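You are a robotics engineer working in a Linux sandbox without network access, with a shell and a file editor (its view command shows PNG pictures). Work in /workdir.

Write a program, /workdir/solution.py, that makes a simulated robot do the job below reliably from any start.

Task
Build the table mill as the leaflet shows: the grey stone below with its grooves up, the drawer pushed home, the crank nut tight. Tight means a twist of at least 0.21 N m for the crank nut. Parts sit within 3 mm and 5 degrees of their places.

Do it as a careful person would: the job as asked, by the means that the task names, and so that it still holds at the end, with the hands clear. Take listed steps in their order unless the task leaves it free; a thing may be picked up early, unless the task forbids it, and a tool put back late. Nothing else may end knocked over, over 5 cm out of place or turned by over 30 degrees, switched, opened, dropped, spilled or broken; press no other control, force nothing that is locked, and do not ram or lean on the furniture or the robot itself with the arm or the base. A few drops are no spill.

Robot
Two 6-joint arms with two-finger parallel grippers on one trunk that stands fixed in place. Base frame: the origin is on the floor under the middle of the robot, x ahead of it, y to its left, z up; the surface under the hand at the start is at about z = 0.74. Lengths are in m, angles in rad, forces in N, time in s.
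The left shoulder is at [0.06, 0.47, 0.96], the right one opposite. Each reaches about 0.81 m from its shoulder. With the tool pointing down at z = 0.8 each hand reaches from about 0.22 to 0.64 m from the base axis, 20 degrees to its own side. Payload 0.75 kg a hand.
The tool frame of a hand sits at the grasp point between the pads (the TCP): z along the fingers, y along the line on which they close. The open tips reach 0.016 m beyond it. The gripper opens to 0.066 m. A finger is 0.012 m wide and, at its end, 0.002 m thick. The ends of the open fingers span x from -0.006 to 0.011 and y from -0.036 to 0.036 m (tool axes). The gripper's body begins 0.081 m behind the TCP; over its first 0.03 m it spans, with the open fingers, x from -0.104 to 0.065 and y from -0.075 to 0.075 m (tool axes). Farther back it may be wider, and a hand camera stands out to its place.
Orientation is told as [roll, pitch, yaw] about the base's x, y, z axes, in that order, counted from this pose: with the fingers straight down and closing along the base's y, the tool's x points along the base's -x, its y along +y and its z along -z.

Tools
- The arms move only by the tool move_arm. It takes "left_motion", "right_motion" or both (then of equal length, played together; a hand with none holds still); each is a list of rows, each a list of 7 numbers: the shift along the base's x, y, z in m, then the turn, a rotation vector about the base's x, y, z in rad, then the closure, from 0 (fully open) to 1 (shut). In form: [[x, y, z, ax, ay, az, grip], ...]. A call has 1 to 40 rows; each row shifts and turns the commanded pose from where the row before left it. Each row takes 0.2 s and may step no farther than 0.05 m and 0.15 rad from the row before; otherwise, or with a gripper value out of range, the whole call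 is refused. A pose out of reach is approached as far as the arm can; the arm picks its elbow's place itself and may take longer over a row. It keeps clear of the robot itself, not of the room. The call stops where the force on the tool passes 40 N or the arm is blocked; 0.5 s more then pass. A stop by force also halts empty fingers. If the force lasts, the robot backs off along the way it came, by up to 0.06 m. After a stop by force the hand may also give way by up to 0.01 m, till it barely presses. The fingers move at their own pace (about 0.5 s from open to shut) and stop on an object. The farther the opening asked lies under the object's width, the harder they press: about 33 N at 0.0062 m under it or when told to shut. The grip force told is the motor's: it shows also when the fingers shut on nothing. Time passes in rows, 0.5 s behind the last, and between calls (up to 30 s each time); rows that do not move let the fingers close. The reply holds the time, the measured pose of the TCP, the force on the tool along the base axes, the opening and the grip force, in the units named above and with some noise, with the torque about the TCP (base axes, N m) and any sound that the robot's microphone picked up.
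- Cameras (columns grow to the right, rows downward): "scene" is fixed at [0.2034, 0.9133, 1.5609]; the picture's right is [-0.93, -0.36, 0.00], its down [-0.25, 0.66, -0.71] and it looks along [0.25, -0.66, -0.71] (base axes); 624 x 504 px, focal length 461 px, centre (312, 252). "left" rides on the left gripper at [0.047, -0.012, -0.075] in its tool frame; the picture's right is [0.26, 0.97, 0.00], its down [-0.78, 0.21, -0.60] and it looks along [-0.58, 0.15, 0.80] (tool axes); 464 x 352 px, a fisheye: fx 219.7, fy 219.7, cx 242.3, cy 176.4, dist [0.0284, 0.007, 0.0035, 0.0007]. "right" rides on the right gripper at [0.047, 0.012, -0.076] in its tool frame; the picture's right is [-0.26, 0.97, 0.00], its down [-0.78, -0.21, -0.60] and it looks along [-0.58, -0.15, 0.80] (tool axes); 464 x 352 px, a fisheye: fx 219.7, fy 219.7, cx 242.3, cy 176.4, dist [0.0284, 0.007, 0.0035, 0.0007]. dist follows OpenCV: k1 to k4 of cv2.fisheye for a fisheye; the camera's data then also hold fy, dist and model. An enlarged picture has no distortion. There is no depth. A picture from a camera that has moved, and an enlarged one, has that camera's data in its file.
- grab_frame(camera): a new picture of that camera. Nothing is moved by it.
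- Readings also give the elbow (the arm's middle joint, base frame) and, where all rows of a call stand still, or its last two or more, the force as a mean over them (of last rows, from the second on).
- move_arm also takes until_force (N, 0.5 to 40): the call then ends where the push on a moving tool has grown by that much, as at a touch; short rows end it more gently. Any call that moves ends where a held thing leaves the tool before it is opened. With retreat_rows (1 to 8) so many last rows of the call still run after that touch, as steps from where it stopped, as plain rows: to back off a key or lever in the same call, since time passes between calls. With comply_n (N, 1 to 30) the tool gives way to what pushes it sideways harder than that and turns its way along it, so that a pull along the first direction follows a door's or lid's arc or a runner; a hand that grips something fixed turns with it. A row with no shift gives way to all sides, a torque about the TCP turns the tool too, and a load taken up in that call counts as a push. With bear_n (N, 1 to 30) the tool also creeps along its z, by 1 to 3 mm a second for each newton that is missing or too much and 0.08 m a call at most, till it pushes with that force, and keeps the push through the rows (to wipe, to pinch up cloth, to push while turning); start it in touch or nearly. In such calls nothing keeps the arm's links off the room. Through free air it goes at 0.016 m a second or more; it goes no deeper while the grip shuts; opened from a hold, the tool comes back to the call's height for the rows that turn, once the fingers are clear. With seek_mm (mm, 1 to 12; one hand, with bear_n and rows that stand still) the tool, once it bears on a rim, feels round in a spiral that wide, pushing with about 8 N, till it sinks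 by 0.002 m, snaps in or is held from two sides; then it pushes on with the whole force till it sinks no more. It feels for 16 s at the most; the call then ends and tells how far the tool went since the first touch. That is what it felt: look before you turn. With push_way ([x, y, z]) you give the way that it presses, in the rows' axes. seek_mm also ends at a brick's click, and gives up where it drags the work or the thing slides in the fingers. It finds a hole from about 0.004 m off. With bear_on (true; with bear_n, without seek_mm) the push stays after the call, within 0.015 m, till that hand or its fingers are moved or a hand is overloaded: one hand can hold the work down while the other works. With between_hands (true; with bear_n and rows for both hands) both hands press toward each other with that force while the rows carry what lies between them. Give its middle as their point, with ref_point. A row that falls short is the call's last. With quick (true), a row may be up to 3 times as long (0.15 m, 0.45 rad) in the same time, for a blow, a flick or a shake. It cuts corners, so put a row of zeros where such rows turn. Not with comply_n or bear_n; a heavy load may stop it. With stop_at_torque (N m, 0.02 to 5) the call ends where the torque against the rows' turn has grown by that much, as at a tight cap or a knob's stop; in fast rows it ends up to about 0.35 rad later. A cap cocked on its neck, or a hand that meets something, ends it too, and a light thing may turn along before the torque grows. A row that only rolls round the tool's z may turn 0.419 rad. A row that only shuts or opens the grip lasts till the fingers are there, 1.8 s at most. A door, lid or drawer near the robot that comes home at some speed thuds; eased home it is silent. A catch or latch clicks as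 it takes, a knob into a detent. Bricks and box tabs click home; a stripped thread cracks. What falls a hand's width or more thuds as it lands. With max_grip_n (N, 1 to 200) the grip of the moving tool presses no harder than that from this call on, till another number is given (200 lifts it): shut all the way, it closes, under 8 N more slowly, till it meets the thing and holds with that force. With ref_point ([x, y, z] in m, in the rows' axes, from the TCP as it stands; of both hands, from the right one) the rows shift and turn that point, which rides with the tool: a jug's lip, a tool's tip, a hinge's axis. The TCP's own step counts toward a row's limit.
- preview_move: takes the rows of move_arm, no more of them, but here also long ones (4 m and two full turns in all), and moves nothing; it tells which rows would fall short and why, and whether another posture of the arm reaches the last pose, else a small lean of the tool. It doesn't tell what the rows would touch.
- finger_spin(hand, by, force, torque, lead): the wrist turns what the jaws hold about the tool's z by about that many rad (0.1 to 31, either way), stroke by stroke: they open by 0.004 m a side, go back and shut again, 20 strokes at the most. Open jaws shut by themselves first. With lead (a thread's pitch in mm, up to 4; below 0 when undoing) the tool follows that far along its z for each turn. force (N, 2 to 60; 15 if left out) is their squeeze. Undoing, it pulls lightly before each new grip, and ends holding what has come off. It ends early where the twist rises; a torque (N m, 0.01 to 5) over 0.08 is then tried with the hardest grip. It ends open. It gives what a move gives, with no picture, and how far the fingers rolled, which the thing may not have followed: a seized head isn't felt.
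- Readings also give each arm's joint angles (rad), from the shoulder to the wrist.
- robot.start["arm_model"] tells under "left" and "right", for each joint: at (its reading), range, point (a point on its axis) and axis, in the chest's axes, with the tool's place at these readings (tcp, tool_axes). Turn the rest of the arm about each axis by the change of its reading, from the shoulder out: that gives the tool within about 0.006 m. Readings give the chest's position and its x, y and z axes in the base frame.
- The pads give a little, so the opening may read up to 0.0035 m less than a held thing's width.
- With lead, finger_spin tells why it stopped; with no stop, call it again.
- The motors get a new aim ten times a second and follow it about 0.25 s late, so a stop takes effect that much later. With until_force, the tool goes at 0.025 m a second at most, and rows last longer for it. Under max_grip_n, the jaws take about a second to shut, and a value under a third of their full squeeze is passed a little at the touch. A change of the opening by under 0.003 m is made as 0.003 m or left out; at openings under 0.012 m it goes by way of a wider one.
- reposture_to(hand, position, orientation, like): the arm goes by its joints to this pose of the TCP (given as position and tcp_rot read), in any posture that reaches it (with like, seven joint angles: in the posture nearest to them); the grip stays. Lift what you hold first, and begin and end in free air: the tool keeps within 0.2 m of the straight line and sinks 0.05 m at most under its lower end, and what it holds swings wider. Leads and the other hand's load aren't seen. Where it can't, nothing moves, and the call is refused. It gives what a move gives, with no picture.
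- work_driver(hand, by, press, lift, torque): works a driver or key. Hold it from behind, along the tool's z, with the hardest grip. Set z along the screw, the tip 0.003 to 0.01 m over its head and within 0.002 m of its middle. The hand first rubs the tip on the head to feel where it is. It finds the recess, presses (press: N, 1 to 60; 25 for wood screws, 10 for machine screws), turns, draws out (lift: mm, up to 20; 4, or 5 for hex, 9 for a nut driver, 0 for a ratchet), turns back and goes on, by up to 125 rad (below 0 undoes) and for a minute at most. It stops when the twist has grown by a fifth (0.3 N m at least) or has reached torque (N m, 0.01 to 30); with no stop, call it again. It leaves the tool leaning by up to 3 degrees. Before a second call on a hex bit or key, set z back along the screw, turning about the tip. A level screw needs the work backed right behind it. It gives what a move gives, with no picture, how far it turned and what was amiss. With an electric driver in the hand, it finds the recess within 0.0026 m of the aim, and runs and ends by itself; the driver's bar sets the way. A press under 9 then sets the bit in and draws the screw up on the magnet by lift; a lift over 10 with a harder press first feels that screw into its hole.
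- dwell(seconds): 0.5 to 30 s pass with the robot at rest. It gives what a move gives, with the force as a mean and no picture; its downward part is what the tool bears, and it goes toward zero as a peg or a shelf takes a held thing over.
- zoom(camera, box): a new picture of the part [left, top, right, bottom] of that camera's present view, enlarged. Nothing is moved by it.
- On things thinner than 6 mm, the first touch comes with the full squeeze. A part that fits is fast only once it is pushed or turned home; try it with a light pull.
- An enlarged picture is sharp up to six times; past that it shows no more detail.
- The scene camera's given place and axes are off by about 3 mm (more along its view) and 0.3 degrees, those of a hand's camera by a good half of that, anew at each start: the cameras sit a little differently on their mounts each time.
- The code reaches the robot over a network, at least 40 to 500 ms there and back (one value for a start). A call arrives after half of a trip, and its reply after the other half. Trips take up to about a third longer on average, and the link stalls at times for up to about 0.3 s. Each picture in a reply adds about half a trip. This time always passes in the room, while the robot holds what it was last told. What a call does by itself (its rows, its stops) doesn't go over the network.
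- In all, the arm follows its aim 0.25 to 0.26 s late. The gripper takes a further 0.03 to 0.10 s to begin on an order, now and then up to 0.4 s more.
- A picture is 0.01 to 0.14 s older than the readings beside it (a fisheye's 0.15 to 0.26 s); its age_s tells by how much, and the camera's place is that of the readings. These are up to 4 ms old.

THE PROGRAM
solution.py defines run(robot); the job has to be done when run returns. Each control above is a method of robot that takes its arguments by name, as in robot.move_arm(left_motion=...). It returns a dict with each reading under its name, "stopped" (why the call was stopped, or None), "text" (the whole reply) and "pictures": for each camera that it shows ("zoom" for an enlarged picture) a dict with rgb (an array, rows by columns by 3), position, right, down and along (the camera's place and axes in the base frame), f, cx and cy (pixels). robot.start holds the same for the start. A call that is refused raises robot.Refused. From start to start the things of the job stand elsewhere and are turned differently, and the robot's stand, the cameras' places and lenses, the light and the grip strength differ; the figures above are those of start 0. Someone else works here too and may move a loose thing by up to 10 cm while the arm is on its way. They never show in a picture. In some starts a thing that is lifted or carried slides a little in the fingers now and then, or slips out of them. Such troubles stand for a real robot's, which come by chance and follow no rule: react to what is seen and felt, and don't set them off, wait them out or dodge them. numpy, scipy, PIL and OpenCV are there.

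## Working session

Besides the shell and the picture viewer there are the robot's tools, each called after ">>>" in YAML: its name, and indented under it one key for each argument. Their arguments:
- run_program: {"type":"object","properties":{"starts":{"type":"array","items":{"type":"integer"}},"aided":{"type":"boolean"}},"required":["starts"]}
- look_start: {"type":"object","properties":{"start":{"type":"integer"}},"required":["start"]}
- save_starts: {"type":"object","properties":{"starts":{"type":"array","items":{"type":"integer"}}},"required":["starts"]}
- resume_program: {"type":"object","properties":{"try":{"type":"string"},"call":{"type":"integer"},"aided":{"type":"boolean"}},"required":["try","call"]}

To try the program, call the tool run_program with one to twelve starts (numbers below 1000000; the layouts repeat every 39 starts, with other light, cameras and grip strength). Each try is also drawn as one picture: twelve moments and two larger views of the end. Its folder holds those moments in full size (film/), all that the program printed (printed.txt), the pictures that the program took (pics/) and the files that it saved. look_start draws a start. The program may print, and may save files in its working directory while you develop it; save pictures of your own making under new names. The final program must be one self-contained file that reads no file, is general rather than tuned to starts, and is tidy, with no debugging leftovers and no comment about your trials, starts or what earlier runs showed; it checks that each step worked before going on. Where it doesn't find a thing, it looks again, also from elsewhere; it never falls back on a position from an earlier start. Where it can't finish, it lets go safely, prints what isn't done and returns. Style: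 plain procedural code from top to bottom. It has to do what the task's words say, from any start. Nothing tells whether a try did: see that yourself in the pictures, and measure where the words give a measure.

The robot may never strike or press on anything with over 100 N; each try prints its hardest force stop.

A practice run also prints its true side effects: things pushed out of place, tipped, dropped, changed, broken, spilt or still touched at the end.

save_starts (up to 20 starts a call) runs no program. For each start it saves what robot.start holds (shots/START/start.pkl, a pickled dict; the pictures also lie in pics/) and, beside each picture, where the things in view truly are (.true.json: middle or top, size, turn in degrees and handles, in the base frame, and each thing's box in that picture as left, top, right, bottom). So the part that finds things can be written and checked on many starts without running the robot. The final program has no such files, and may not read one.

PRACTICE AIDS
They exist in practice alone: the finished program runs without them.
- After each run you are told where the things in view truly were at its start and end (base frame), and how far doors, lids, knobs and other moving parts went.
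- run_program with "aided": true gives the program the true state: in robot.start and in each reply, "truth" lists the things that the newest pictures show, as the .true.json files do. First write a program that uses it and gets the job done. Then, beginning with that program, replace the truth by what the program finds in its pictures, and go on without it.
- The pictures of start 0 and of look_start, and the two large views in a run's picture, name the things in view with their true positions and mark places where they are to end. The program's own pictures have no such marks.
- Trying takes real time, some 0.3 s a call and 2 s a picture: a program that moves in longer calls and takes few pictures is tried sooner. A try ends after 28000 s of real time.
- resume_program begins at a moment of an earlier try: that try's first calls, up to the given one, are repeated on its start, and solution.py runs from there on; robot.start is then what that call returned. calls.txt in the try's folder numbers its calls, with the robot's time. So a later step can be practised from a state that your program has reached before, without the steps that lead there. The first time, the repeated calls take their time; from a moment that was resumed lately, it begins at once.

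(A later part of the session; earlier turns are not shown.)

```bash
cd /workdir; grep -E "arc|NUT|STOP|REPLY" runs/029_start0/log.txt | tail -40; wc -l src/*.py dev/*.py
```

```text
[1277 1804 2] arc 35 [0.5 0.7 -0.2 -6.3 1.3 -4.5] [-0.6 -3.3 -2.2 26 -12 14] 25.6
[1279 1808 2] arc 80 [2.1 -0.6 3.1 0.6 -1.8 -0.3] [-14.7 -11.5 0.3 -4 -9 -9] 38.5
[1281 1812 2] arc 35 [-0.4 -0.4 2.1 4.5 -2.8 1.3] [0.6 -2.5 0.4 18 -4 11] 25.9
[1283 1815 2] arc 80 [0.3 -2 1.4 2.6 0.6 -6.6] [-12 -9.6 -0.2 0 -6 -13] 38.9
[1284 1815 2] NUT 13 True [-0.1 -140.5 83.5] yaw 39.4
[1286 1819 2] arc 35 [0.1 0.2 -0.2 0.5 0.1 4.6] [-3.4 -5.4 -2.1 30 -9 11] 25.9
[1288 1823 2] arc 80 [-0.9 1.3 -3.5 -2 1.9 6.2] [-13.6 -11 0.5 -3 -6 -10] 38.9
[1290 1827 2] arc 35 [-0.8 0.1 -3.7 -4.1 -0.7 -2.8] [-1.6 -3.9 1.5 16 11 10] 25.6
[1292 1830 2] arc 80 [-2.1 0.2 1.2 -3.9 1.9 10.5] [-3.4 -1.9 1.4 -11 7 -5] 38.9
[1293 1830 2] NUT 15 True [0 -140.6 83.1] yaw -81.3
[1295 1834 2] arc 35 [-0.2 1.1 0.7 0.3 2.7 4] [-2.2 -5.3 -2.5 29 -9 7] 25.6
[1297 1838 2] arc 80 [2.8 3.1 -0.5 13 -7.2 -5.7] [-14.7 -11.6 0.3 -3 -6 -14] 38.5
[1299 1842 2] arc 35 [0.6 0.9 0.8 6.6 -5.1 2.1] [-6.2 -10.3 -0.9 18 2 14] 25.6
[1301 1845 2] arc 80 [1.1 -3.1 0.4 1.3 -1.8 -11.5] [-14.4 -11.4 0.4 0 -8 -13] 38.9
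[1302 1845 3] NUT 17 True [-0.1 -140.6 82.6] yaw 159.2
[1304 1850 3] arc 35 [-1 -0.4 -0.6 -8.9 10.9 -3.6] [3.3 0.8 -2.7 35 -9 11] 25.9
[1306 1854 3] arc 80 [1.6 0.3 -0.2 -1.1 0 3.4] [-14 -12 0.6 0 -8 -12] 38.9
[1308 1858 3] arc 35 [-0.9 -0.3 -0.5 3 -3.8 -6.2] [-3.9 -6.9 -0.2 32 -4 13] 25.6
[1310 1862 3] arc 80 [-1.9 0.1 1.6 -0.1 1.7 2] [0.9 1.6 1.1 -7 2 -5] 38.9
[1311 1862 3] NUT 19 True [-0.1 -140.6 82.2] yaw 39.5
[1313 1866 3] arc 35 [0.3 1.3 0.8 2.5 -2.3 6.4] [-5 -8.4 -1.9 23 -5 13] 25.6
[1315 1869 3] arc 80 [0.6 0 -0.4 -1.2 0 3] [-14 -11.9 0.8 -2 -9 -13] 38.9
[1317 1874 3] arc 35 [-0.5 0.5 -1.2 0.2 2.6 2.3] [-1.9 -5.9 -3 22 -2 7] 25.6
[1319 1877 3] arc 80 [1.3 -1.5 -0.5 -4.8 -3.9 -4.6] [-14.6 -11.9 0.8 -1 -7 -14] 38.9
[1320 1877 3] NUT 21 True [-0.1 -140.5 81.9] yaw -79.4
[1322 1882 3] arc 35 [0.7 1.3 -1.9 1 -0.6 -4.5] [-3.9 -5.8 -2.5 21 -7 11] 25.9
[1324 1886 3] arc 80 [-0.7 0.8 2 5.3 1.1 10.8] [-13.8 -11.9 0.1 0 -7 -11] 38.9
[1326 1890 3] arc 35 [-1.5 0.1 1.5 4.2 0.6 3] [-2.5 -3.7 -2.8 25 1 9] 25.6
[1328 1893 3] arc 80 [-0.2 0.8 -2.3 -0.7 -1.5 -8.4] [-14.6 -11.8 0.7 2 -4 -11] 38.9
[1329 1893 3] NUT 23 True [-0.2 -140.6 81.5] yaw 158.6
[1331 1898 3] arc 35 [-1.8 -0.4 -3 -4.8 3.5 1.3] [-6.2 -8.9 -0.3 29 -10 14] 25.6
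[1333 1901 3] arc 80 [0.8 0.1 2.4 1.9 -0.2 2.9] [-14.8 -12.1 -0.1 -1 -7 -8] 38.9
[1335 1906 3] arc 35 [-0.4 0.5 1.8 -1.1 -1 0.2] [-2.3 -5.9 -2.9 26 -3 10] 25.6
[1337 1909 3] arc 80 [1.6 0.5 -0.6 0.4 -2.6 -4.7] [-13.9 -11.9 0.3 4 -5 -5] 38.5
[1338 1909 4] NUT 25 True [-0.2 -140.7 81] yaw 40.4
[1340 1914 4] arc 35 [-1 -0.2 -1.3 -2.8 6.6 -0.3] [-3.3 -8.1 0.3 13 -13 40] 28.1
[1342 1918 4] arc 80 [-3 -0.9 0 -7 2.3 5.6] [-14.2 -11.6 1.1 -1 -4 -8] 39.2
[1344 1922 4] REPLY stopped in row 9 (right hand): the torque grew by the amount asked; the commanded pose is now the measured one ['stopped in row 9 (right hand): the torque grew by the amount asked; the commanded pose is now the measured one']
[1344 1922 4] STOP the right arm stopped: stopped in row 9 (right hand): the torque grew by the amount asked; the commanded pose is now the measured one [-5.2 -7 -2.6 -3 -4 -2] 35.921581156002276
[1345 1922 4] NUT 27 True [-0.3 -140.3 80.2] yaw -5.8
   177 src/10_geom.py
   109 src/20_models.py
   209 src/30_vision.py
   246 src/40_arm.py
   135 src/50_look.py
   171 src/55_find.py
   424 src/60_plan.py
   209 src/70_act.py
   110 src/80_job.py
    28 dev/e1.py
    22 dev/e2.py
    19 dev/e3.py
    27 dev/e4.py
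    17 dev/e5.py
     1 dev/env.py
     2 dev/env2.py
   106 dev/hooks.py
    59 dev/lib0.py
    23 dev/mock.py
    61 dev/models0.py
     9 dev/mont.py
    66 dev/photo.py
     4 dev/sub.py
    20 dev/tools.py
  2254 total
```

```bash
cd /workdir; cat src/10_geom.py src/20_models.py
```

```text
from contextlib import suppress

import cv2
import numpy as np
from scipy.spatial import ConvexHull, cKDTree
from scipy.spatial.transform import Rotation

MM = 0.001
DEG = np.pi / 180
UP = np.array([0.0, 0.0, 1.0])


# ---------------------------------------------------------------- poses (4 x 4 matrices)

def rot(vector):
    return cv2.Rodrigues(np.asarray(vector, float))[0]


def rotvec(R):
    return Rotation.from_matrix(R).as_rotvec()


def rot_x(a):
    return rot([a, 0, 0])


def rot_y(a):
    return rot([0, a, 0])


def rot_z(a):
    return rot([0, 0, a])


def pose(p=(0, 0, 0), R=np.eye(3)):
    T = np.eye(4)
    T[:3, :3] = R
    T[:3, 3] = p
    return T


def inv(T):
    return pose(-T[:3, :3].T @ T[:3, 3], T[:3, :3].T)


def apply(T, points):
    return np.asarray(points) @ T[:3, :3].T + T[:3, 3]


def shifted(T, shift):
    T = T.copy()
    T[..., :3, 3] += shift
    return T


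def twist(d, centre):
    """The motion that shifts by d[:3] and turns by d[3:] about centre."""
    R = rot(d[3:])
    return pose(centre + d[:3] - R @ centre, R)


def difference(A, B):
    """Shift and turn that take pose B to pose A."""
    return np.r_[A[:3, 3] - B[:3, 3], rotvec(A[:3, :3] @ B[:3, :3].T)]


def norm(v):
    return np.linalg.norm(v, axis=-1)


def unit(v):
    return v / np.maximum(norm(v), 1e-12)[..., None]


def wrap(a, period=2 * np.pi):
    return (a + period / 2) % period - period / 2


def heading(v):
    return np.arctan2(v[1], v[0])


def lean(T):
    return np.arccos(np.clip(T[2, 2], -1, 1))


def turn_between(a, b):
    """The shortest turn that takes direction a to direction b."""
    axis = np.cross(a, b)
    return rot(unit(axis) * np.arctan2(norm(axis), a @ b))


# ---------------------------------------------------------------- solids (given in mm)

def skin(rings, paint, closed=False):
    """A solid from rings of points, each anticlockwise seen from above, listed from the bottom up."""
    rings = np.array(rings, float)
    m, n = rings.shape[:2]
    paints = [paint] * m if isinstance(paint, str) else paint
    i = np.arange(n)
    faces, colours = [], []
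    for k in range(m if closed else m - 1):
        a, b = k * n + i, k * n + (i + 1) % n
        c, d = (k + 1) % m * n + (i + 1) % n, (k + 1) % m * n + i
        faces += [np.c_[a, b, c], np.c_[a, c, d]]
        colours += [paints[k]] * 2 * n
    points = rings.reshape(-1, 3)
    if not closed:
        points = np.r_[points, [rings[0].mean(0), rings[-1].mean(0)]]
        top = (m - 1) * n
        faces += [np.c_[(i + 1) % n, i, i * 0 + m * n], np.c_[top + i, top + (i + 1) % n, i * 0 + m * n + 1]]
        colours += [paints[0]] * n + [paints[-1]] * n
    return points, np.concatenate(faces), colours


def lathe(profile, paint, n=24, at=(0, 0), hollow=False):
    """A turned solid from (radius, z) pairs; with few sides the radius is that of the flats."""
    a = (np.arange(n) + 0.5) * 2 * np.pi / n
    k = 1 / np.cos(np.pi / n) ** (1 if n <= 8 else 0.67)
    return skin([np.c_[at[0] + k * r * np.cos(a), at[1] + k * r * np.sin(a), a * 0 + z] for r, z in profile],
                paint, hollow)


def prism(outline, z0, z1, paint):
    return skin([[(x, y, z) for x, y in outline] for z in (z0, z1)], paint)


def rectangle(x0, x1, y0, y1, z, inset=0):
    return [(x0 + inset, y0 + inset, z), (x1 - inset, y0 + inset, z), (x1 - inset, y1 - inset, z),
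            (x0 + inset, y1 - inset, z)]


def box(x0, x1, y0, y1, z0, z1, paint, bevel=0):
    rings = [rectangle(x0, x1, y0, y1, z0), rectangle(x0, x1, y0, y1, z1 - bevel)]
    return skin(rings + ([rectangle(x0, x1, y0, y1, z1, bevel)] if bevel else []), paint)


def hole(x, y, z, r):
    """A hole is drawn as a dark spot."""
    return lathe([(r, z - 0.5), (r, z + 0.02)], 'dark', 16, (x, y))


def placed(solid, R=np.eye(3), shift=(0, 0, 0)):
    faces = solid[1] if np.linalg.det(R) > 0 else solid[1][:, ::-1]
    return solid[0] @ R.T + shift, faces, solid[2]


def mesh(*solids, grain=4):
    """Joins solids and lists their edges with the faces on both sides. grain: how finely it is felt over."""
    first = np.cumsum([0] + [len(s[0]) for s in solids])
    V = np.concatenate([s[0] for s in solids]) * MM
    F = np.concatenate([s[1] + k for s, k in zip(solids, first)])
    paint = np.concatenate([s[2] for s in solids])
    area = np.cross(V[F[:, 1]] - V[F[:, 0]], V[F[:, 2]] - V[F[:, 0]]) / 2
    N = unit(area)
    ends = np.sort(F[:, [0, 1, 1, 2, 2, 0]].reshape(-1, 2), axis=1)
    order = np.lexsort(ends.T)
    sides = (order // 3).reshape(-1, 2)
    bend = (N[sides[:, 0]] * N[sides[:, 1]]).sum(1)
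    drawn = (bend < np.cos(24 * DEG)) | (paint[sides[:, 0]] != paint[sides[:, 1]])
    keep = drawn | (bend < 0.9999)
    centre = (V.min(0) + V.max(0)) / 2
    return dict(V=V, F=F, N=N, area=norm(area), paint=paint, E=ends[order[::2]][keep], sides=sides[keep],
                drawn=drawn[keep], centre=centre, half=V.max(0) - centre, radius=norm(V - centre).max(),
                mass_centre=np.average(V[F].mean(1), 0, norm(area)), grain=grain * MM)


def dots(m, spacing):
    """Points spread evenly over a mesh."""
    if spacing not in m:
        rng = np.random.default_rng(0)
        faces = rng.choice(len(m['F']), int(4 * m['area'].sum() / spacing ** 2), p=m['area'] / m['area'].sum())
        inner = (m['V'][m['F'][faces]] * rng.dirichlet([1, 1, 1], len(faces))[..., None]).sum(1)
        rims = [np.linspace(a, b, int(norm(b - a) / spacing) + 2) for a, b in m['V'][m['E'][m['drawn']]]]
        points = np.concatenate(rims + [inner])
        m[spacing] = points[np.unique(np.round(points / spacing) @ [1, 1e3, 1e6], return_index=True)[1]]
    return m[spacing]


# ---------------------------------------------------------------- the kit

TABLE_TOP = 0.740
MAT_TOP = 0.752
QUARTERS = [rot_z(k * np.pi / 2) for k in range(4)]
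HALF_TURN = QUARTERS[2]
LEG_HOLES = [(68, -68), (68, 68), (-68, 68), (-68, -68)]
STUD = (0, -140)


def nut_solid():
    a = np.arange(36) * np.pi / 18
    lobes = 13.9 + 1.15 * np.cos(6 * a)
    rings = [(8.8, 0), (8.8, 6.7), (lobes, 6.7), (lobes, 17.8), (4.6, 17.8), (4.6, 0)]
    return skin([np.c_[r * np.cos(a), r * np.sin(a), a * 0 + z] for r, z in rings], 'brass', True)


def frame_solids():
    half = [box(-80, 80, 57, 79, 0, 12, 'maple'), box(26, 38, -57, 57, 0, 12, 'maple'),
            box(-26, 26, 26, 38, 0, 12, 'maple'), hole(68, 68, 12, 6), hole(-68, 68, 12, 6)]
    return half + [placed(s, HALF_TURN) for s in half]


MESH = dict(
    base=mesh(box(-85, 85, -85, 85, 44, 60, 'oak'), box(-85, 85, -174.5, 85, 0, 8, 'oak'),
              box(-83, 83, 27.7, 83, 8, 44, 'oak'), box(-83, 83, -83, -27.7, 8, 44, 'oak'),
              box(-31.7, 31.7, -171.3, -85, 8, 60, 'oak'), box(-155, -85, -40, 40, 0, 8, 'oak'),
              box(-154, -85, 27.5, 37, 8, 15.3, 'walnut', 3), box(-154, -85, -37, -27.5, 8, 15.3, 'walnut', 3),
              *[hole(x, y, 60, 5.5) for x, y in LEG_HOLES],
              *[placed(box(64, 76, -18, 18, 60, 68, 'walnut', 3), R) for R in QUARTERS],
              lathe([(13.5, 60), (13.5, 65), (11.4, 68), (7, 68), (5.3, 66), (5.3, 60)], 'brass', hollow=True),
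              lathe([(14, 60), (14, 66)], 'brass', at=STUD), lathe([(4, 66), (4, 97), (2.8, 98)], 'steel', 16, STUD)),
    mat=mesh(box(-245, 105, -515, 425, -12, 0, 'mat')),
    rack=mesh(box(-17, 17, -92, 92, 0, 14, 'walnut')),
    block=mesh(box(-17, 17, -17, 17, 0, 24.6, 'oak')),
    drawer=mesh(skin([rectangle(-25.2, 38.8, -26, 26, z, inset) for z, inset in ((0, 0), (32, 0), (32, 4), (3, 4))],
                     'maple'),
                placed(lathe([(3.5, 25), (6, 37), (5, 39.2)], 'brass', 16), rot_y(-np.pi / 2), (0, 0, 16.5))),
    bed=mesh(lathe([(50, 0), (50, 9), (50, 17.4), (50, 24), (14.2, 24), (14.2, 0)],
                   ['grey', 'iron'] + ['grey'] * 4, 40, hollow=True)),
    spindle=mesh(lathe([(3.5, 0), (5, 2), (5, 62), (3.5, 64)], 'steel', 16)),
    rynd=mesh(lathe([(24, 0), (24, 2), (16, 2), (16, 11), (13.5, 14), (5.5, 14), (5.5, 0)], 'iron', hollow=True)),
    runner=mesh(lathe([(50, 0), (50, 11.2), (50, 21.6), (50, 30), (16.5, 30), (16.5, 0)],
                      ['cream', 'iron'] + ['cream'] * 4, 40, hollow=True)),
    case=mesh(lathe([(63, 0), (63, 74), (26, 74), (26, 64), (56, 64), (56, 0)], 'maple', 8, hollow=True),
              *[lathe([(63.8, z), (63.8, z + 5.5), (62, z + 5.5), (62, z)], 'brass', 8, hollow=True)
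                for z in (14.5, 52.5)]),
    damsel=mesh(lathe([(9.4, 0), (9.4, 12), (6.8, 16), (6.8, 28.4), (8.9, 30), (8.9, 53), (7, 55)], 'brass', 16)),
    leg=mesh(lathe([(3, 0), (5, 3), (5, 15), (8.9, 15), (8.9, 24), (8.3, 26), (8.3, 104), (8.9, 106),
                    (8.9, 115), (5, 115), (5, 127), (3, 130)], 'walnut', 16)),
    frame=mesh(*frame_solids()),
    hopper=mesh(lathe([(22, 0), (22, 14), (32, 14), (32, 18), (29, 18), (48, 56), (48, 72), (44, 72), (44, 56),
                       (20, 14), (20, 0)], 'walnut', 4, hollow=True)),
    lid=mesh(box(-49, 49, -49, 49, 7.5, 11.6, 'maple'), box(-40, 40, -40, 40, 0, 7.5, 'maple'),
             lathe([(8.9, 11.6), (8.9, 28), (6, 31)], 'walnut', 16)),
    crank=mesh(lathe([(13, 0), (13, 14), (4.6, 14), (4.6, 0)], 'iron', hollow=True),
               box(10, 59, -6.6, 6.6, 0.5, 8, 'iron'),
               prism([(-10, 7.5), (-37.6, 18.4), (-43.6, 0), (-37.6, -18.4), (-10, -7.5)], 0.5, 13.7, 'iron'),
               lathe([(7.8, 8), (7.8, 43), (5.3, 46)], 'red', 16, (53, 0))),
    nut=mesh(nut_solid()))

# In how many turns about its upright axis a part looks the same; ROUND stands for any.
ROUND = 24
FOLD = dict(drawer=1, bed=ROUND, spindle=ROUND, rynd=ROUND, runner=ROUND, case=8, damsel=ROUND, leg=ROUND, frame=2,
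            hopper=4, lid=4, crank=1, nut=6)

# Where the fingers may pinch a part: the middle, the heading of the closing line in degrees (None: upright), the
# width, how far the tips reach past the middle, and a cost for the less firm holds.
PINCHES = dict(
    drawer=[((x, 0, 25), 90, 52, 6, 0.1) for x in (-14, 7, 28)]
    + [((x, y, 26), 90, 4, 6, 0.3) for x in (-5, 18) for y in (-24, 24)]
    + [((x, 0, 28), 0, 4, 5, 0.5) for x in (-23.2, 36.8)],
    bed=[((0, 32, 22), 90, 39, 11, 0)],
    spindle=[((0, 0, z), 90, 10, 7, cost) for z, cost in ((54, 0), (44, 0.2))],
    rynd=[((0, 0, 10), 90, 32, 4.5, 0)],
    runner=[((0, 33, 28), 90, 36, 9, 0)],
    case=[((0, 44.5, 71), 90, 38, 8.5, 0)],
    damsel=[((0, 0, z), 90, 18, 7, cost) for z, cost in ((47, 0), (38, 0.3), (7, 0.5))],
    leg=[((0, 0, z), 90, 17, 9, 0) for z in (35, 50, 65, 80, 95)],
    frame=[((x, 68, 7), 90, 22, 5, abs(x) / 100) for x in (-52, 0, 52)]
    + [((32, y, 7), 0, 12, 5, abs(y) / 150) for y in (-44, 0, 44)] + [((0, 32, 7), 90, 12, 5, 0)],
    hopper=[((x, 46, 65), 90, 4, 6, abs(x) / 50) for x in (-20, 0, 20)] + [((0, 0, 6), 90, 44, 6, 0.3)],
    lid=[((0, 0, 22), a, 18, 6, 0) for a in range(0, 90, 15)],
    crank=[((0, 0, 9), a, 26, 6, 0) for a in (60, 75, 90, 105, 120)] + [((-33, 0, 8), 90, 33, 5, 1.5)]
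    + [((24, 0, 5), 90, 13, 3, 1.0)] + [((53, 0, 30), a, 16, 8, 1 + 2 * np.sin(a * DEG)) for a in range(0, 180, 15)],
    nut=[((0, 0, 13), 90, 26, 5, 0)])


# ---------------------------------------------------------------- the robot's shape

def finger_meshes(side):
    """A finger's end, whose edges are known exactly, and the rest of it."""
    flip = np.diag([1, side, 1])
    joint = rectangle(-17.6, 16.8, 4.4, 21.8, -28)
    end = mesh(placed(skin([joint, rectangle(-1.6, 8.5, -0.1, 1, 16)], 'hand'), flip), grain=2)
    lengthwise = (end['V'][end['E']][:, :, 2] > -20 * MM).any(1)
    end.update({key: end[key][lengthwise] for key in ('E', 'sides', 'drawn')})
    rest = [rectangle(-22, 22, 6, 27, -85), rectangle(-28, 29, 6, 27, -56), rectangle(-24, 29, 5, 27, -43), joint]
    return end, mesh(placed(skin(rest, 'hand'), flip), grain=6)


FINGER = {side: finger_meshes(side) for side in (1, -1)}
PALM = mesh(box(-24, 22, -76, 76, -112, -81, 'hand'), box(-28, 28, -25, 25, -215, -112, 'hand'),
            box(-105, -24, -23, 23, -122, -81, 'hand'), grain=10)
CAMERA_MOUNT = mesh(box(22, 65, -24, 24, -88, -70, 'hand'), grain=7)
LINK = mesh(lathe([(34, -25), (34, 300)], 'hand', 8), grain=20)
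PEDESTAL = mesh(lathe([(105, -220), (105, -60), (60, -60), (60, 40)], 'hand', 8), grain=20)
```

```bash
cd /workdir; cat src/30_vision.py src/40_arm.py
```

```text
# ---------------------------------------------------------------- pictures and rays

def picture(data):
    """A picture with its camera's pose and its colour gradients."""
    R = np.array([data['right'], data['down'], data['along']], float).T
    image = cv2.GaussianBlur(data['rgb'].astype(np.float32), (0, 0), 0.8)
    light = cv2.GaussianBlur(image.mean(2), (0, 0), 3)
    valid = np.ones(light.shape, np.uint8)
    dist = data['dist'] if data.get('model') == 'fisheye' else None
    if dist is not None:
        v, u = np.indices(light.shape)
        valid = (np.hypot(u - data['cx'], v - data['cy']) < 1.08 * data['f']).astype(np.uint8)
    valid = cv2.erode(valid, np.ones((7, 7)), borderType=cv2.BORDER_CONSTANT, borderValue=0)
    return dict(T=pose(data['position'], Rotation.from_matrix(R).as_matrix()), f=data['f'], dist=dist, image=image,
                c=np.array([data['cx'], data['cy']]) - 0.5, valid=valid, gain=1 / (light + 30), robot=[],
                gx=cv2.Sobel(image, -1, 1, 0) / 8, gy=cv2.Sobel(image, -1, 0, 1) / 8)


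def project(pic, points):
    X = (points - pic['T'][:3, 3]) @ pic['T'][:3, :3]
    if pic['dist'] is None:
        return X[..., :2] / np.maximum(X[..., 2:], 1e-4) * pic['f'] + pic['c']
    r = np.maximum(np.hypot(X[..., 0], X[..., 1]), 1e-9)
    a = np.arctan2(r, X[..., 2])
    a = a * np.polyval(np.r_[pic['dist'][::-1], 1], a * a)
    return X[..., :2] * (a / r * pic['f'])[..., None] + pic['c']


def pixel(pic, layer, u):
    """The values of an array at the nearest pixels."""
    h, w = pic['valid'].shape
    return layer[np.clip(u[..., 1] + 0.5, 0, h - 1).astype(int), np.clip(u[..., 0] + 0.5, 0, w - 1).astype(int)]


def hidden(eye, points, bodies, slack=0.5 * MM):
    """Which points lie behind one of the bodies, (mesh, pose) pairs, as seen from eye."""
    out = np.zeros(len(points), bool)
    rays = points - eye
    length = norm(rays)
    rays = rays / length[:, None]
    for m, T in bodies:
        to = apply(T, m['centre']) - eye
        along = np.clip(rays @ to, 0, length)
        near = np.nonzero(~out & (norm(rays * along[:, None] - to) < m['radius']))[0]
        if len(near):
            corners = (apply(T, m['V']) - eye)[m['F']]
            a, b, c = corners.transpose(1, 0, 2)
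            walls = np.array([np.cross(b, c), np.cross(c, a), np.cross(a, b)])
            volume = (walls[0] * a).sum(1)
            front = volume < -1e-14
            walls = (walls[:, front] / volume[front, None]).astype(np.float32)
            ends = (rays[near] * (length[near, None] - slack)).astype(np.float32)
            u, v, w = ends @ walls[0].T, ends @ walls[1].T, ends @ walls[2].T
            out[near] = ((u >= 0) & (v >= 0) & (w >= 0) & (u + v + w > 1)).any(1)
    return out


def outline(pic, bodies, others, gap=3.0, most=700):
    """Points on the edges of the bodies that the picture shows, with the edges' directions."""
    eye = pic['T'][:3, 3]
    starts, ends = [], []
    for m, T in bodies:
        front = ((apply(inv(T), eye) - m['V'][m['F'][:, 0]]) * m['N']).sum(1)[m['sides']] > 0
        E = m['E'][(m['drawn'] & front.any(1)) | (front[:, 0] != front[:, 1])]
        starts.append(apply(T, m['V'][E[:, 0]]))
        ends.append(apply(T, m['V'][E[:, 1]]))
    a, b = np.concatenate(starts), np.concatenate(ends)
    total = np.r_[0, np.cumsum(norm(unit(a - eye) - unit(b - eye)) * pic['f'] + 1e-9)]
    at = np.arange(0.5, total[-1], max(gap, total[-1] / (5 * most)))
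    k = np.searchsorted(total, at) - 1
    points = a[k] + (b - a)[k] * ((at - total[k]) / (total[k + 1] - total[k]))[:, None]
    seen = np.nonzero(pixel(pic, pic['valid'], project(pic, points)))[0]
    seen = seen[~hidden(eye, points[seen], pic['robot'] + others + bodies)]
    if len(seen) > most:
        seen = seen[np.linspace(0, len(seen) - 1, most).astype(int)]
    return points[seen], unit(b - a)[k[seen]]


def linearise(pic, points, along, centre):
    """Pixels, edge normals, and the pixels' change under a small motion about centre."""
    u = project(pic, points)
    J = np.stack([(project(pic, points + e * 1e-5) - u) / 1e-5 for e in np.eye(3)], -1)
    t = unit((J @ along[:, :, None])[..., 0])
    return u, np.c_[-t[:, 1], t[:, 0]], np.concatenate([J, np.cross((points - centre)[:, None], J)], -1)


def edge_peaks(pic, u, n, reach):
    """Offsets and strengths of the picture's edges along the normals."""
    s = np.arange(-reach - 1, reach + 2)
    at = (u[:, None] + s[:, None] * n[:, None]).astype(np.float32)
    gx, gy = [cv2.remap(pic[k], at, None, cv2.INTER_CUBIC, borderMode=cv2.BORDER_REPLICATE) for k in ('gx', 'gy')]
    nx, ny = n[:, 0, None, None], n[:, 1, None, None]
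    across, along = norm(gx * nx + gy * ny), norm(gy * nx - gx * ny)
    left, mid, right = across[:, :-2], across[:, 1:-1], across[:, 2:]
    peak = (mid > left) & (mid >= right)
    offset = s[1:-1] + np.where(peak, 0.5 * (left - right) / np.minimum(left - 2 * mid + right, -1e-6), 0)
    g = np.maximum(mid - 1.5 * along[:, 1:-1], 0) * pixel(pic, pic['gain'] * pic['valid'], at[:, 1:-1])
    return offset, peak * g * g / (g * g + 0.045 ** 2)


def edge_maps(pic, spread):
    """For eight edge directions, how near each pixel is to such an edge."""
    if spread not in pic:
        maps = []
        size = 2 * int(2 * spread) + 1
        for a in np.arange(8) * np.pi / 8:
            c, s = np.cos(a), np.sin(a)
            across, along = norm(pic['gx'] * c + pic['gy'] * s), norm(pic['gy'] * c - pic['gx'] * s)
            g = np.maximum(across - 1.2 * along, 0) * pic['gain'] * pic['valid']
            g = (g * g / (g * g + 0.05 ** 2)).astype(np.float32)
            wide = cv2.dilate(g, cv2.getStructuringElement(cv2.MORPH_ELLIPSE, (size // 2 | 1, size // 2 | 1)))
            wide = cv2.GaussianBlur(wide, (0, 0), spread / 2)
            maps.append((wide - 0.6 * cv2.GaussianBlur(wide, (0, 0), 3 * spread + 3)) * pic['valid'])
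        pic[spread] = np.array(maps)
    return pic[spread]


def edge_votes(pic, u, n, spread):
    """The edge maps' values at pixels u (..., points, 2) for edges with normals n."""
    maps = edge_maps(pic, spread)
    _, h, w = maps.shape
    k = np.round(np.arctan2(n[:, 1], n[:, 0]) / (np.pi / 8)).astype(int) % 8
    return maps[k, np.clip(u[..., 1] + 0.5, 0, h - 1).astype(int), np.clip(u[..., 0] + 0.5, 0, w - 1).astype(int)]


# ---------------------------------------------------------------- fitting models to pictures

def spread_of(shift, turn):
    """A prior as a matrix whose columns are standard deviations of the motion."""
    return np.diag(np.r_[np.broadcast_to(shift, 3), np.broadcast_to(turn, 3)].astype(float))


def rough_guesses(pic, bodies, others, centre, prior, count):
    """The likeliest motions of the bodies within the prior, by random search on the edge maps."""
    points, along = outline(pic, bodies, others, most=260)
    if len(points) < 12:
        return []
    u, n, J = linearise(pic, points, along, centre)
    J = (J @ prior).astype(np.float32)
    size, axes = np.linalg.eigh(np.einsum('nij,nik->jk', J, J) / len(u))
    size = np.sqrt(np.maximum(size, 1e-9))
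    if size.max() < 1.5:
        return []
    rng = np.random.default_rng(0)
    z = rng.normal(size=(2500, prior.shape[1])) * 1.2
    for spread in (5, 3, 3, 2, 2):
        at = u + (z.astype(np.float32) @ J.reshape(-1, J.shape[2]).T).reshape(len(z), -1, 2)
        z = z[np.argsort(0.002 * (z * z).sum(1) - edge_votes(pic, at, n, spread).mean(1))]
        best = []
        far = np.ones(len(z), bool)
        while far.any() and len(best) < 16:
            best.append(z[far.argmax()])
            far &= norm((z - best[-1]) @ axes * size) > spread
        best = np.array(best)
        noise = rng.normal(size=(70, *best.shape)) * np.minimum(0.4 * spread / size, 0.7) @ axes.T
        z = np.r_[best, (best + noise).reshape(-1, best.shape[1])]
    return list(best[:count])


def refine(pics, bodies, others, centre, prior, z, widths, most=700):
    """Draws the bodies' edges onto the pictures' edges. z is the motion in units of the prior."""
    fit = dict(motion=np.eye(4), score=0.0, count=0, support=0.0, info=np.zeros((6, 6)), z=z)
    for width in widths:
        motion = twist(prior @ z, centre)
        moved = [(m, motion @ T) for m, T in bodies]
        rows, offsets, strengths = [], [], []
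        for pic in pics:
            points, along = outline(pic, moved, others, most=most)
            if len(points):
                u, n, J = linearise(pic, points, along, apply(motion, centre))
                offset, strength = edge_peaks(pic, u, n, int(2.5 * width + 2))
                rows.append((n[:, None] @ J)[:, 0])
                offsets.append(offset)
                strengths.append(strength)
        if sum(map(len, rows)) < 8:
            return fit
        J, offset, strength = np.concatenate(rows), np.concatenate(offsets), np.concatenate(strengths)
        A = J @ prior
        step = np.zeros(len(z))
        for sigma in np.geomspace(width, max(0.6 * width, 0.6), 6):
            w = strength * np.exp(-0.5 * ((offset - (A @ step)[:, None]) / sigma) ** 2)
            total = w.sum(1)
            target = (w * offset).sum(1) / (total + 1e-9)
            weight = total / (total + 0.25) / (4 * sigma * sigma)
            H = A.T @ (A * weight[:, None]) + np.eye(len(z))
            step = np.linalg.solve(H, A.T @ (weight * target) - z)
        z = z + step
        match = (strength * np.exp(-0.5 * (offset - (A @ step)[:, None]) ** 2)).max(1)
        fit = dict(motion=twist(prior @ z, centre), score=match.mean(), count=len(J), support=match.sum(),
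                   info=J.T @ (J * weight[:, None]), z=z)
    return fit


def merit(fit):
    return fit['score'] * fit['count'] / (fit['count'] + 15) - 0.002 * fit['z'] @ fit['z']


def align(pics, bodies, others, centre, prior, enough=1.0):
    """The common motion of the bodies that makes them agree best with the pictures.
    The search goes farther afield unless the nearest fit scores enough."""
    fits = [refine(pics, bodies, others, centre, prior, np.zeros(prior.shape[1]), widths, 300)
            for widths in ((4, 2, 1.2), (1.5, 1.2))]
    if max(fit['score'] for fit in fits) < enough:
        for pic in pics:
            fits += [refine(pics, bodies, others, centre, prior, z, (2.5, 1.2), 300)
                     for z in rough_guesses(pic, bodies, others, centre, prior, 4 - len(pics) // 2)]
    return refine(pics, bodies, others, centre, prior, max(fits, key=merit)['z'], (1.5, 1.0))


# ---------------------------------------------------------------- the arms

UPPER_ARM, FOREARM, HAND_LENGTH, ELBOW_BEND = 0.3058, 0.3000, 0.1997, 0.1960
FULL_OPENING = 0.066
TOOL_DOWN = np.diag([-1.0, 1.0, -1.0])
OTHER = dict(left='right', right='left')
FRICTION = np.array([3.8, 11.0, 5.0, 2.5, 1.8, 3.0]) * 1e-3    # how far a joint trails its aim, rad
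STIFFNESS = np.array([45, 130, 170, 35, 80, 12])               # N m / rad
SPRING = 450                                                   # of the tool, up and down, N / m
PACE = 0.005                                                   # a row's step near things, m

# What separates the true tool from its reading: six joint offsets, a shift of the arm, a shift of the tool, and a
# remainder (shift, turn) that holds only near the present posture.
ERROR_SPREAD = np.r_[0.010, 0.015, 0.015, [0.04] * 3, [0.008] * 3, [0.002] * 3, [0.0009] * 3, [0.003] * 3]

ARM = {}       # hand -> what is known of that arm
PLACE = {}     # name of a thing -> its pose
RIG = {}       # the robot, and the scene camera's picture


class Setback(Exception):
    """A step did not go as meant, and has to be planned anew."""


def chain(hand, q):
    """The tool's pose, and the joints' places and axes, at joint angles q."""
    shoulder = ARM[hand]['shoulder']
    waist = rot_z(q[0])
    elbow = shoulder + waist @ rot_y(q[1] + ELBOW_BEND)[:, 2] * UPPER_ARM
    forearm = waist @ rot_y(q[1] + q[2])
    wrist = elbow + forearm[:, 2] * FOREARM
    rolled = forearm @ rot_z(q[3])
    R = rolled @ rot_y(q[4]) @ rot_z(q[5])
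    return (pose(wrist + R[:, 2] * HAND_LENGTH, R), np.array([shoulder, shoulder, elbow, wrist, wrist, wrist]),
            np.array([UP, waist[:, 1], waist[:, 1], forearm[:, 2], rolled[:, 1], R[:, 2]]))


def solve(hand, p, R):
    """Joint angles for (arrays of) tool positions and orientations; out of reach, the arm is stretched."""
    w = p - R[..., 2] * HAND_LENGTH - ARM[hand]['shoulder']
    waist = np.arctan2(w[..., 1], w[..., 0])
    elbow = np.arccos(np.clip(((w * w).sum(-1) - UPPER_ARM ** 2 - FOREARM ** 2) / (2 * UPPER_ARM * FOREARM), -1, 1))
    upper = (np.arctan2(np.hypot(w[..., 0], w[..., 1]), w[..., 2])
             - np.arctan2(FOREARM * np.sin(elbow), UPPER_ARM + FOREARM * np.cos(elbow)))
    c, s = np.cos(waist)[..., None], np.sin(waist)[..., None]
    out, y = c * R[..., 0, :] + s * R[..., 1, :], c * R[..., 1, :] - s * R[..., 0, :]
    c, s = np.cos(upper + elbow)[..., None], np.sin(upper + elbow)[..., None]
    x, z = c * out - s * R[..., 2, :], s * out + c * R[..., 2, :]
    return np.stack([waist, upper - ELBOW_BEND, elbow + ELBOW_BEND, np.arctan2(y[..., 2], x[..., 2]),
                     np.arccos(np.clip(z[..., 2], -1, 1)), np.arctan2(z[..., 1], -z[..., 0])], -1)


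def jacobian(hand, q, point):
    _, places, axes = chain(hand, q)
    return np.c_[np.cross(axes, point - places), axes].T


def tool_pose(hand, q=None):
    """Where the tool truly is when the joints read q."""
    error = ARM[hand]['error']
    T = chain(hand, (ARM[hand]['q'] if q is None else q) + error[:6])[0]
    return pose(T[:3, 3] + error[6:9] + T[:3, :3] @ error[9:12] + error[12:15], rot(error[15:]) @ T[:3, :3])


def joints_for(hand, T):
    """What the joints read when the tool is truly at T (one pose or an array of them)."""
    error = ARM[hand]['error']
    R = rot(-error[15:]) @ T[..., :3, :3]
    return solve(hand, T[..., :3, 3] - error[6:9] - R @ error[9:12] - error[12:15], R) - error[:6]


def hand_bodies(T, width, camera=True):
    fingers = [(m, T @ pose([0, side * width / 2, 0])) for side in (1, -1) for m in FINGER[side]]
    return fingers + [(PALM, T)] + [(CAMERA_MOUNT, T)] * camera


def link_bodies(hand, q):
    shoulder, _, elbow, wrist = chain(hand, q + ARM[hand]['error'][:6])[1][:4] + ARM[hand]['error'][6:9]
    return [(LINK, pose(a, turn_between(UP, unit(b - a)))) for a, b in ((shoulder, elbow), (elbow, wrist))]


def arm_bodies(hand, q=None):
    q = ARM[hand]['q'] if q is None else q
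    return hand_bodies(tool_pose(hand, q), ARM[hand]['width']) + link_bodies(hand, q)


def carry_along(hand):
    if ARM[hand]['held']:
        PLACE[ARM[hand]['held']] = tool_pose(hand) @ ARM[hand]['in_hand']


def take_reading(hand, T):
    """Notes the tool's read pose. The error's remainder fades with the way that the arm has gone."""
    arm = ARM[hand]
    q = solve(hand, T[:3, 3], T[:3, :3])
    way = norm(q - arm['q'])
    keep = np.r_[np.ones(12), np.full(6, np.exp(-way / 0.7 - min(10 * way, 0.06)))]
    arm['error'] = arm['error'] * keep
    arm['doubt'] = arm['doubt'] * np.outer(keep, keep) + np.diag((1 - keep ** 2) * ERROR_SPREAD ** 2)
    arm['q'] = q
    carry_along(hand)


def read_pose(reply, hand):
    turn = Rotation.from_euler('xyz', reply[hand + '_tcp_rot']).as_matrix()
    return pose(reply[hand + '_position'], turn @ TOOL_DOWN)


def note(reply):
    for hand, arm in ARM.items():
        take_reading(hand, read_pose(reply, hand))
        arm['width'] = reply[hand + '_width']
        force = reply.get(hand + '_mean force', reply[hand + '_wrist_force'])
        arm['wrench'] = np.r_[force, reply[hand + '_ft_torque']]


def connect(robot):
    RIG.update(robot=robot, scene=picture(robot.start['pictures']['scene']))
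    for hand in OTHER:
        T = read_pose(robot.start, hand)
        lens = picture(robot.start['pictures'][hand])
        ARM[hand] = dict(shoulder=np.add(robot.start['chest position'], robot.start['arm_model'][hand]['point'][1]),
                         error=np.zeros(18), doubt=np.diag(ERROR_SPREAD ** 2), slack=np.zeros(6), grip=0.0, held=None,
                         lens=lens, told_mount=inv(T) @ lens['T'], mount=inv(T) @ lens['T'])
        ARM[hand]['q'] = ARM[hand]['aim'] = solve(hand, T[:3, 3], T[:3, :3])
    note(robot.start)


# ---------------------------------------------------------------- moving

def stretch(hand, a, b):
    """About how far any point of the hand goes between two postures."""
    way = difference(chain(hand, a)[0], chain(hand, b)[0])
    return max(norm(way[:3]) + 0.12 * norm(way[3:]), 0.12 * np.abs(a - b).max())


def send(hand, aims, rest=0, **options):
    """Leads the motors' aim through these joint angles. Returns why the arm stopped early, if it did."""
    arm = ARM[hand]
    before = chain(hand, arm['aim'])[0]
    rows = []
    for aim in aims:
        T = chain(hand, aim)[0]
        step = difference(T, before)
        count = int(max(norm(step[:3]) / 0.049, norm(step[3:]) / 0.148)) + 1
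        rows += [[*(step / count).tolist(), arm['grip']]] * count
        before, arm['aim'] = T, aim
    rows += [[0, 0, 0, 0, 0, 0, arm['grip']]] * rest
    for first in range(0, len(rows), 40):
        reply = RIG['robot'].move_arm(**{hand + '_motion': rows[first:first + 40]}, **options)
        note(reply)
        if reply['stopped'] or 'out of reach' in reply['text']:
            arm.update(aim=arm['q'], slack=np.zeros(6))
            return reply['stopped'] or 'out of reach'
    return None


def halt_if(hand, stopped):
    if stopped:
        raise Setback(f'the {hand} arm stopped: {stopped}')


def follow(hand, path, rest=0, **options):
    """Takes the joints through the path, allowing for their friction."""
    arm = ARM[hand]
    at, aim, aims = arm['q'], arm['aim'], []
    for q in path:
        step = q - at
        slack = np.clip(arm['slack'] + step * FRICTION / 0.0005, -FRICTION, FRICTION)
        aim = aim + step + slack - arm['slack']
        aims.append(aim)
        at, arm['slack'] = q, slack
    halt_if(hand, send(hand, aims, rest, **options))


def set_opening(hand, width):
    ARM[hand]['grip'] = float(np.clip(1 - width / FULL_OPENING, 0, 1))
    send(hand, [], 1)


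def relax(hand, force=(0, 0, 0)):
    """Shifts the motors' aim until the tool, where it stands, presses with no more than this force."""
    arm = ARM[hand]
    for _ in range(2):
        J = jacobian(hand, arm['q'], chain(hand, arm['q'])[0][:3, 3])
        send(hand, [arm['aim'] + 0.75 * J.T @ (arm['wrench'] + np.r_[force, 0, 0, 0]) / STIFFNESS], 2)
    arm['slack'] = np.zeros(6)


def miss(hand, T, point=(0, 0, 0)):
    """Shift of a point of the tool, and turn, that are left to reach T."""
    return difference(T @ pose(point), tool_pose(hand) @ pose(point))


def nudge(hand, T, point=(0, 0, 0), askew=0.022):
    """One short move that takes a point of the tool to where it is at T. The arm makes small turns inexactly, so
    unless the tool is more askew than that, the aim is only shifted, by what does best against the friction."""
    arm, left = ARM[hand], miss(hand, T, point)
    q, aim, slack = arm['q'], arm['aim'], arm['slack']
    if norm(left[3:]) > askew:
        follow(hand, np.linspace(q, joints_for(hand, T), int(norm(left[:3]) / PACE) + 2)[1:], 1)
        return
    aimed = chain(hand, aim)[0]
    effect = jacobian(hand, q, apply(chain(hand, q)[0], point))
    cause = np.linalg.inv(jacobian(hand, aim, aimed[:3, 3]))[:, :3]
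    rng = np.random.default_rng(0)
    bands = FRICTION * rng.uniform(0.8, 1.3, (24, 6))
    slacks = bands * np.clip(1.1 * slack / FRICTION + 0.2 * rng.normal(size=(24, 6)), -1, 1)
    shift = left[:3]
    for spread in (6, 3, 1.5, 0.7, 0.3):
        shifts = shift + spread * MM * np.r_[np.zeros((1, 3)), rng.normal(size=(200, 3))]
        leads = slacks + (shifts @ cause.T)[:, None]
        misses = ((leads - np.clip(leads, -bands, bands)) @ effect.T - left) * [1, 1, 0.5, 0.02, 0.02, 0.02]
        shift = shifts[(misses ** 2).sum((1, 2)).argmin()]
    shares = np.linspace(0, 1, int(norm(left[:3]) / PACE) + 2)[1:, None]
    halt_if(hand, send(hand, [solve(hand, p, aimed[:3, :3]) for p in aimed[:3, 3] + shares * shift], 1))
    moved, asked = arm['q'] - q, arm['aim'] - aim
    arm['slack'] = np.where((moved * asked > 0) & (np.abs(moved) > 0.005), np.sign(moved) * FRICTION,
                            np.clip(slack + asked - moved, -FRICTION, FRICTION))


def settle(hand, T, within=1.0 * MM, point=(0, 0, 0), tries=6, askew=0.022):
    """Brings the tool to T, so that this point of it is right to within that much sideways."""
    for _ in range(tries):
        left = miss(hand, T, point)
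        if norm(left[3:]) < askew and norm(left[:3] * [1, 1, 0.4]) < within:
            return
        nudge(hand, T, point, askew)


def slide(hand, T, stride=0.012, push=4.0, point=(0, 0, 0), askew=0.035):
    """Moves a point of the tool straight to where it is at T, stride by stride, unless something holds it back with
    about that force. Returns how much of the way is left."""
    way = miss(hand, T, point)[:3]
    length, direction = norm(way), unit(way)
    done, behind = 0.0, 0.0
    for _ in range(int(length / stride) + 14):
        goal = min(done + stride, length)
        nudge(hand, shifted(T, (goal - length) * direction), point, askew)
        before, done = done, length - miss(hand, T, point)[:3] @ direction
        behind = behind + goal - done if done - before < 0.6 * (goal - before) else 0.0
        if done > length - 1.2 * MM or behind * SPRING > push:
            break
    return length - done
```

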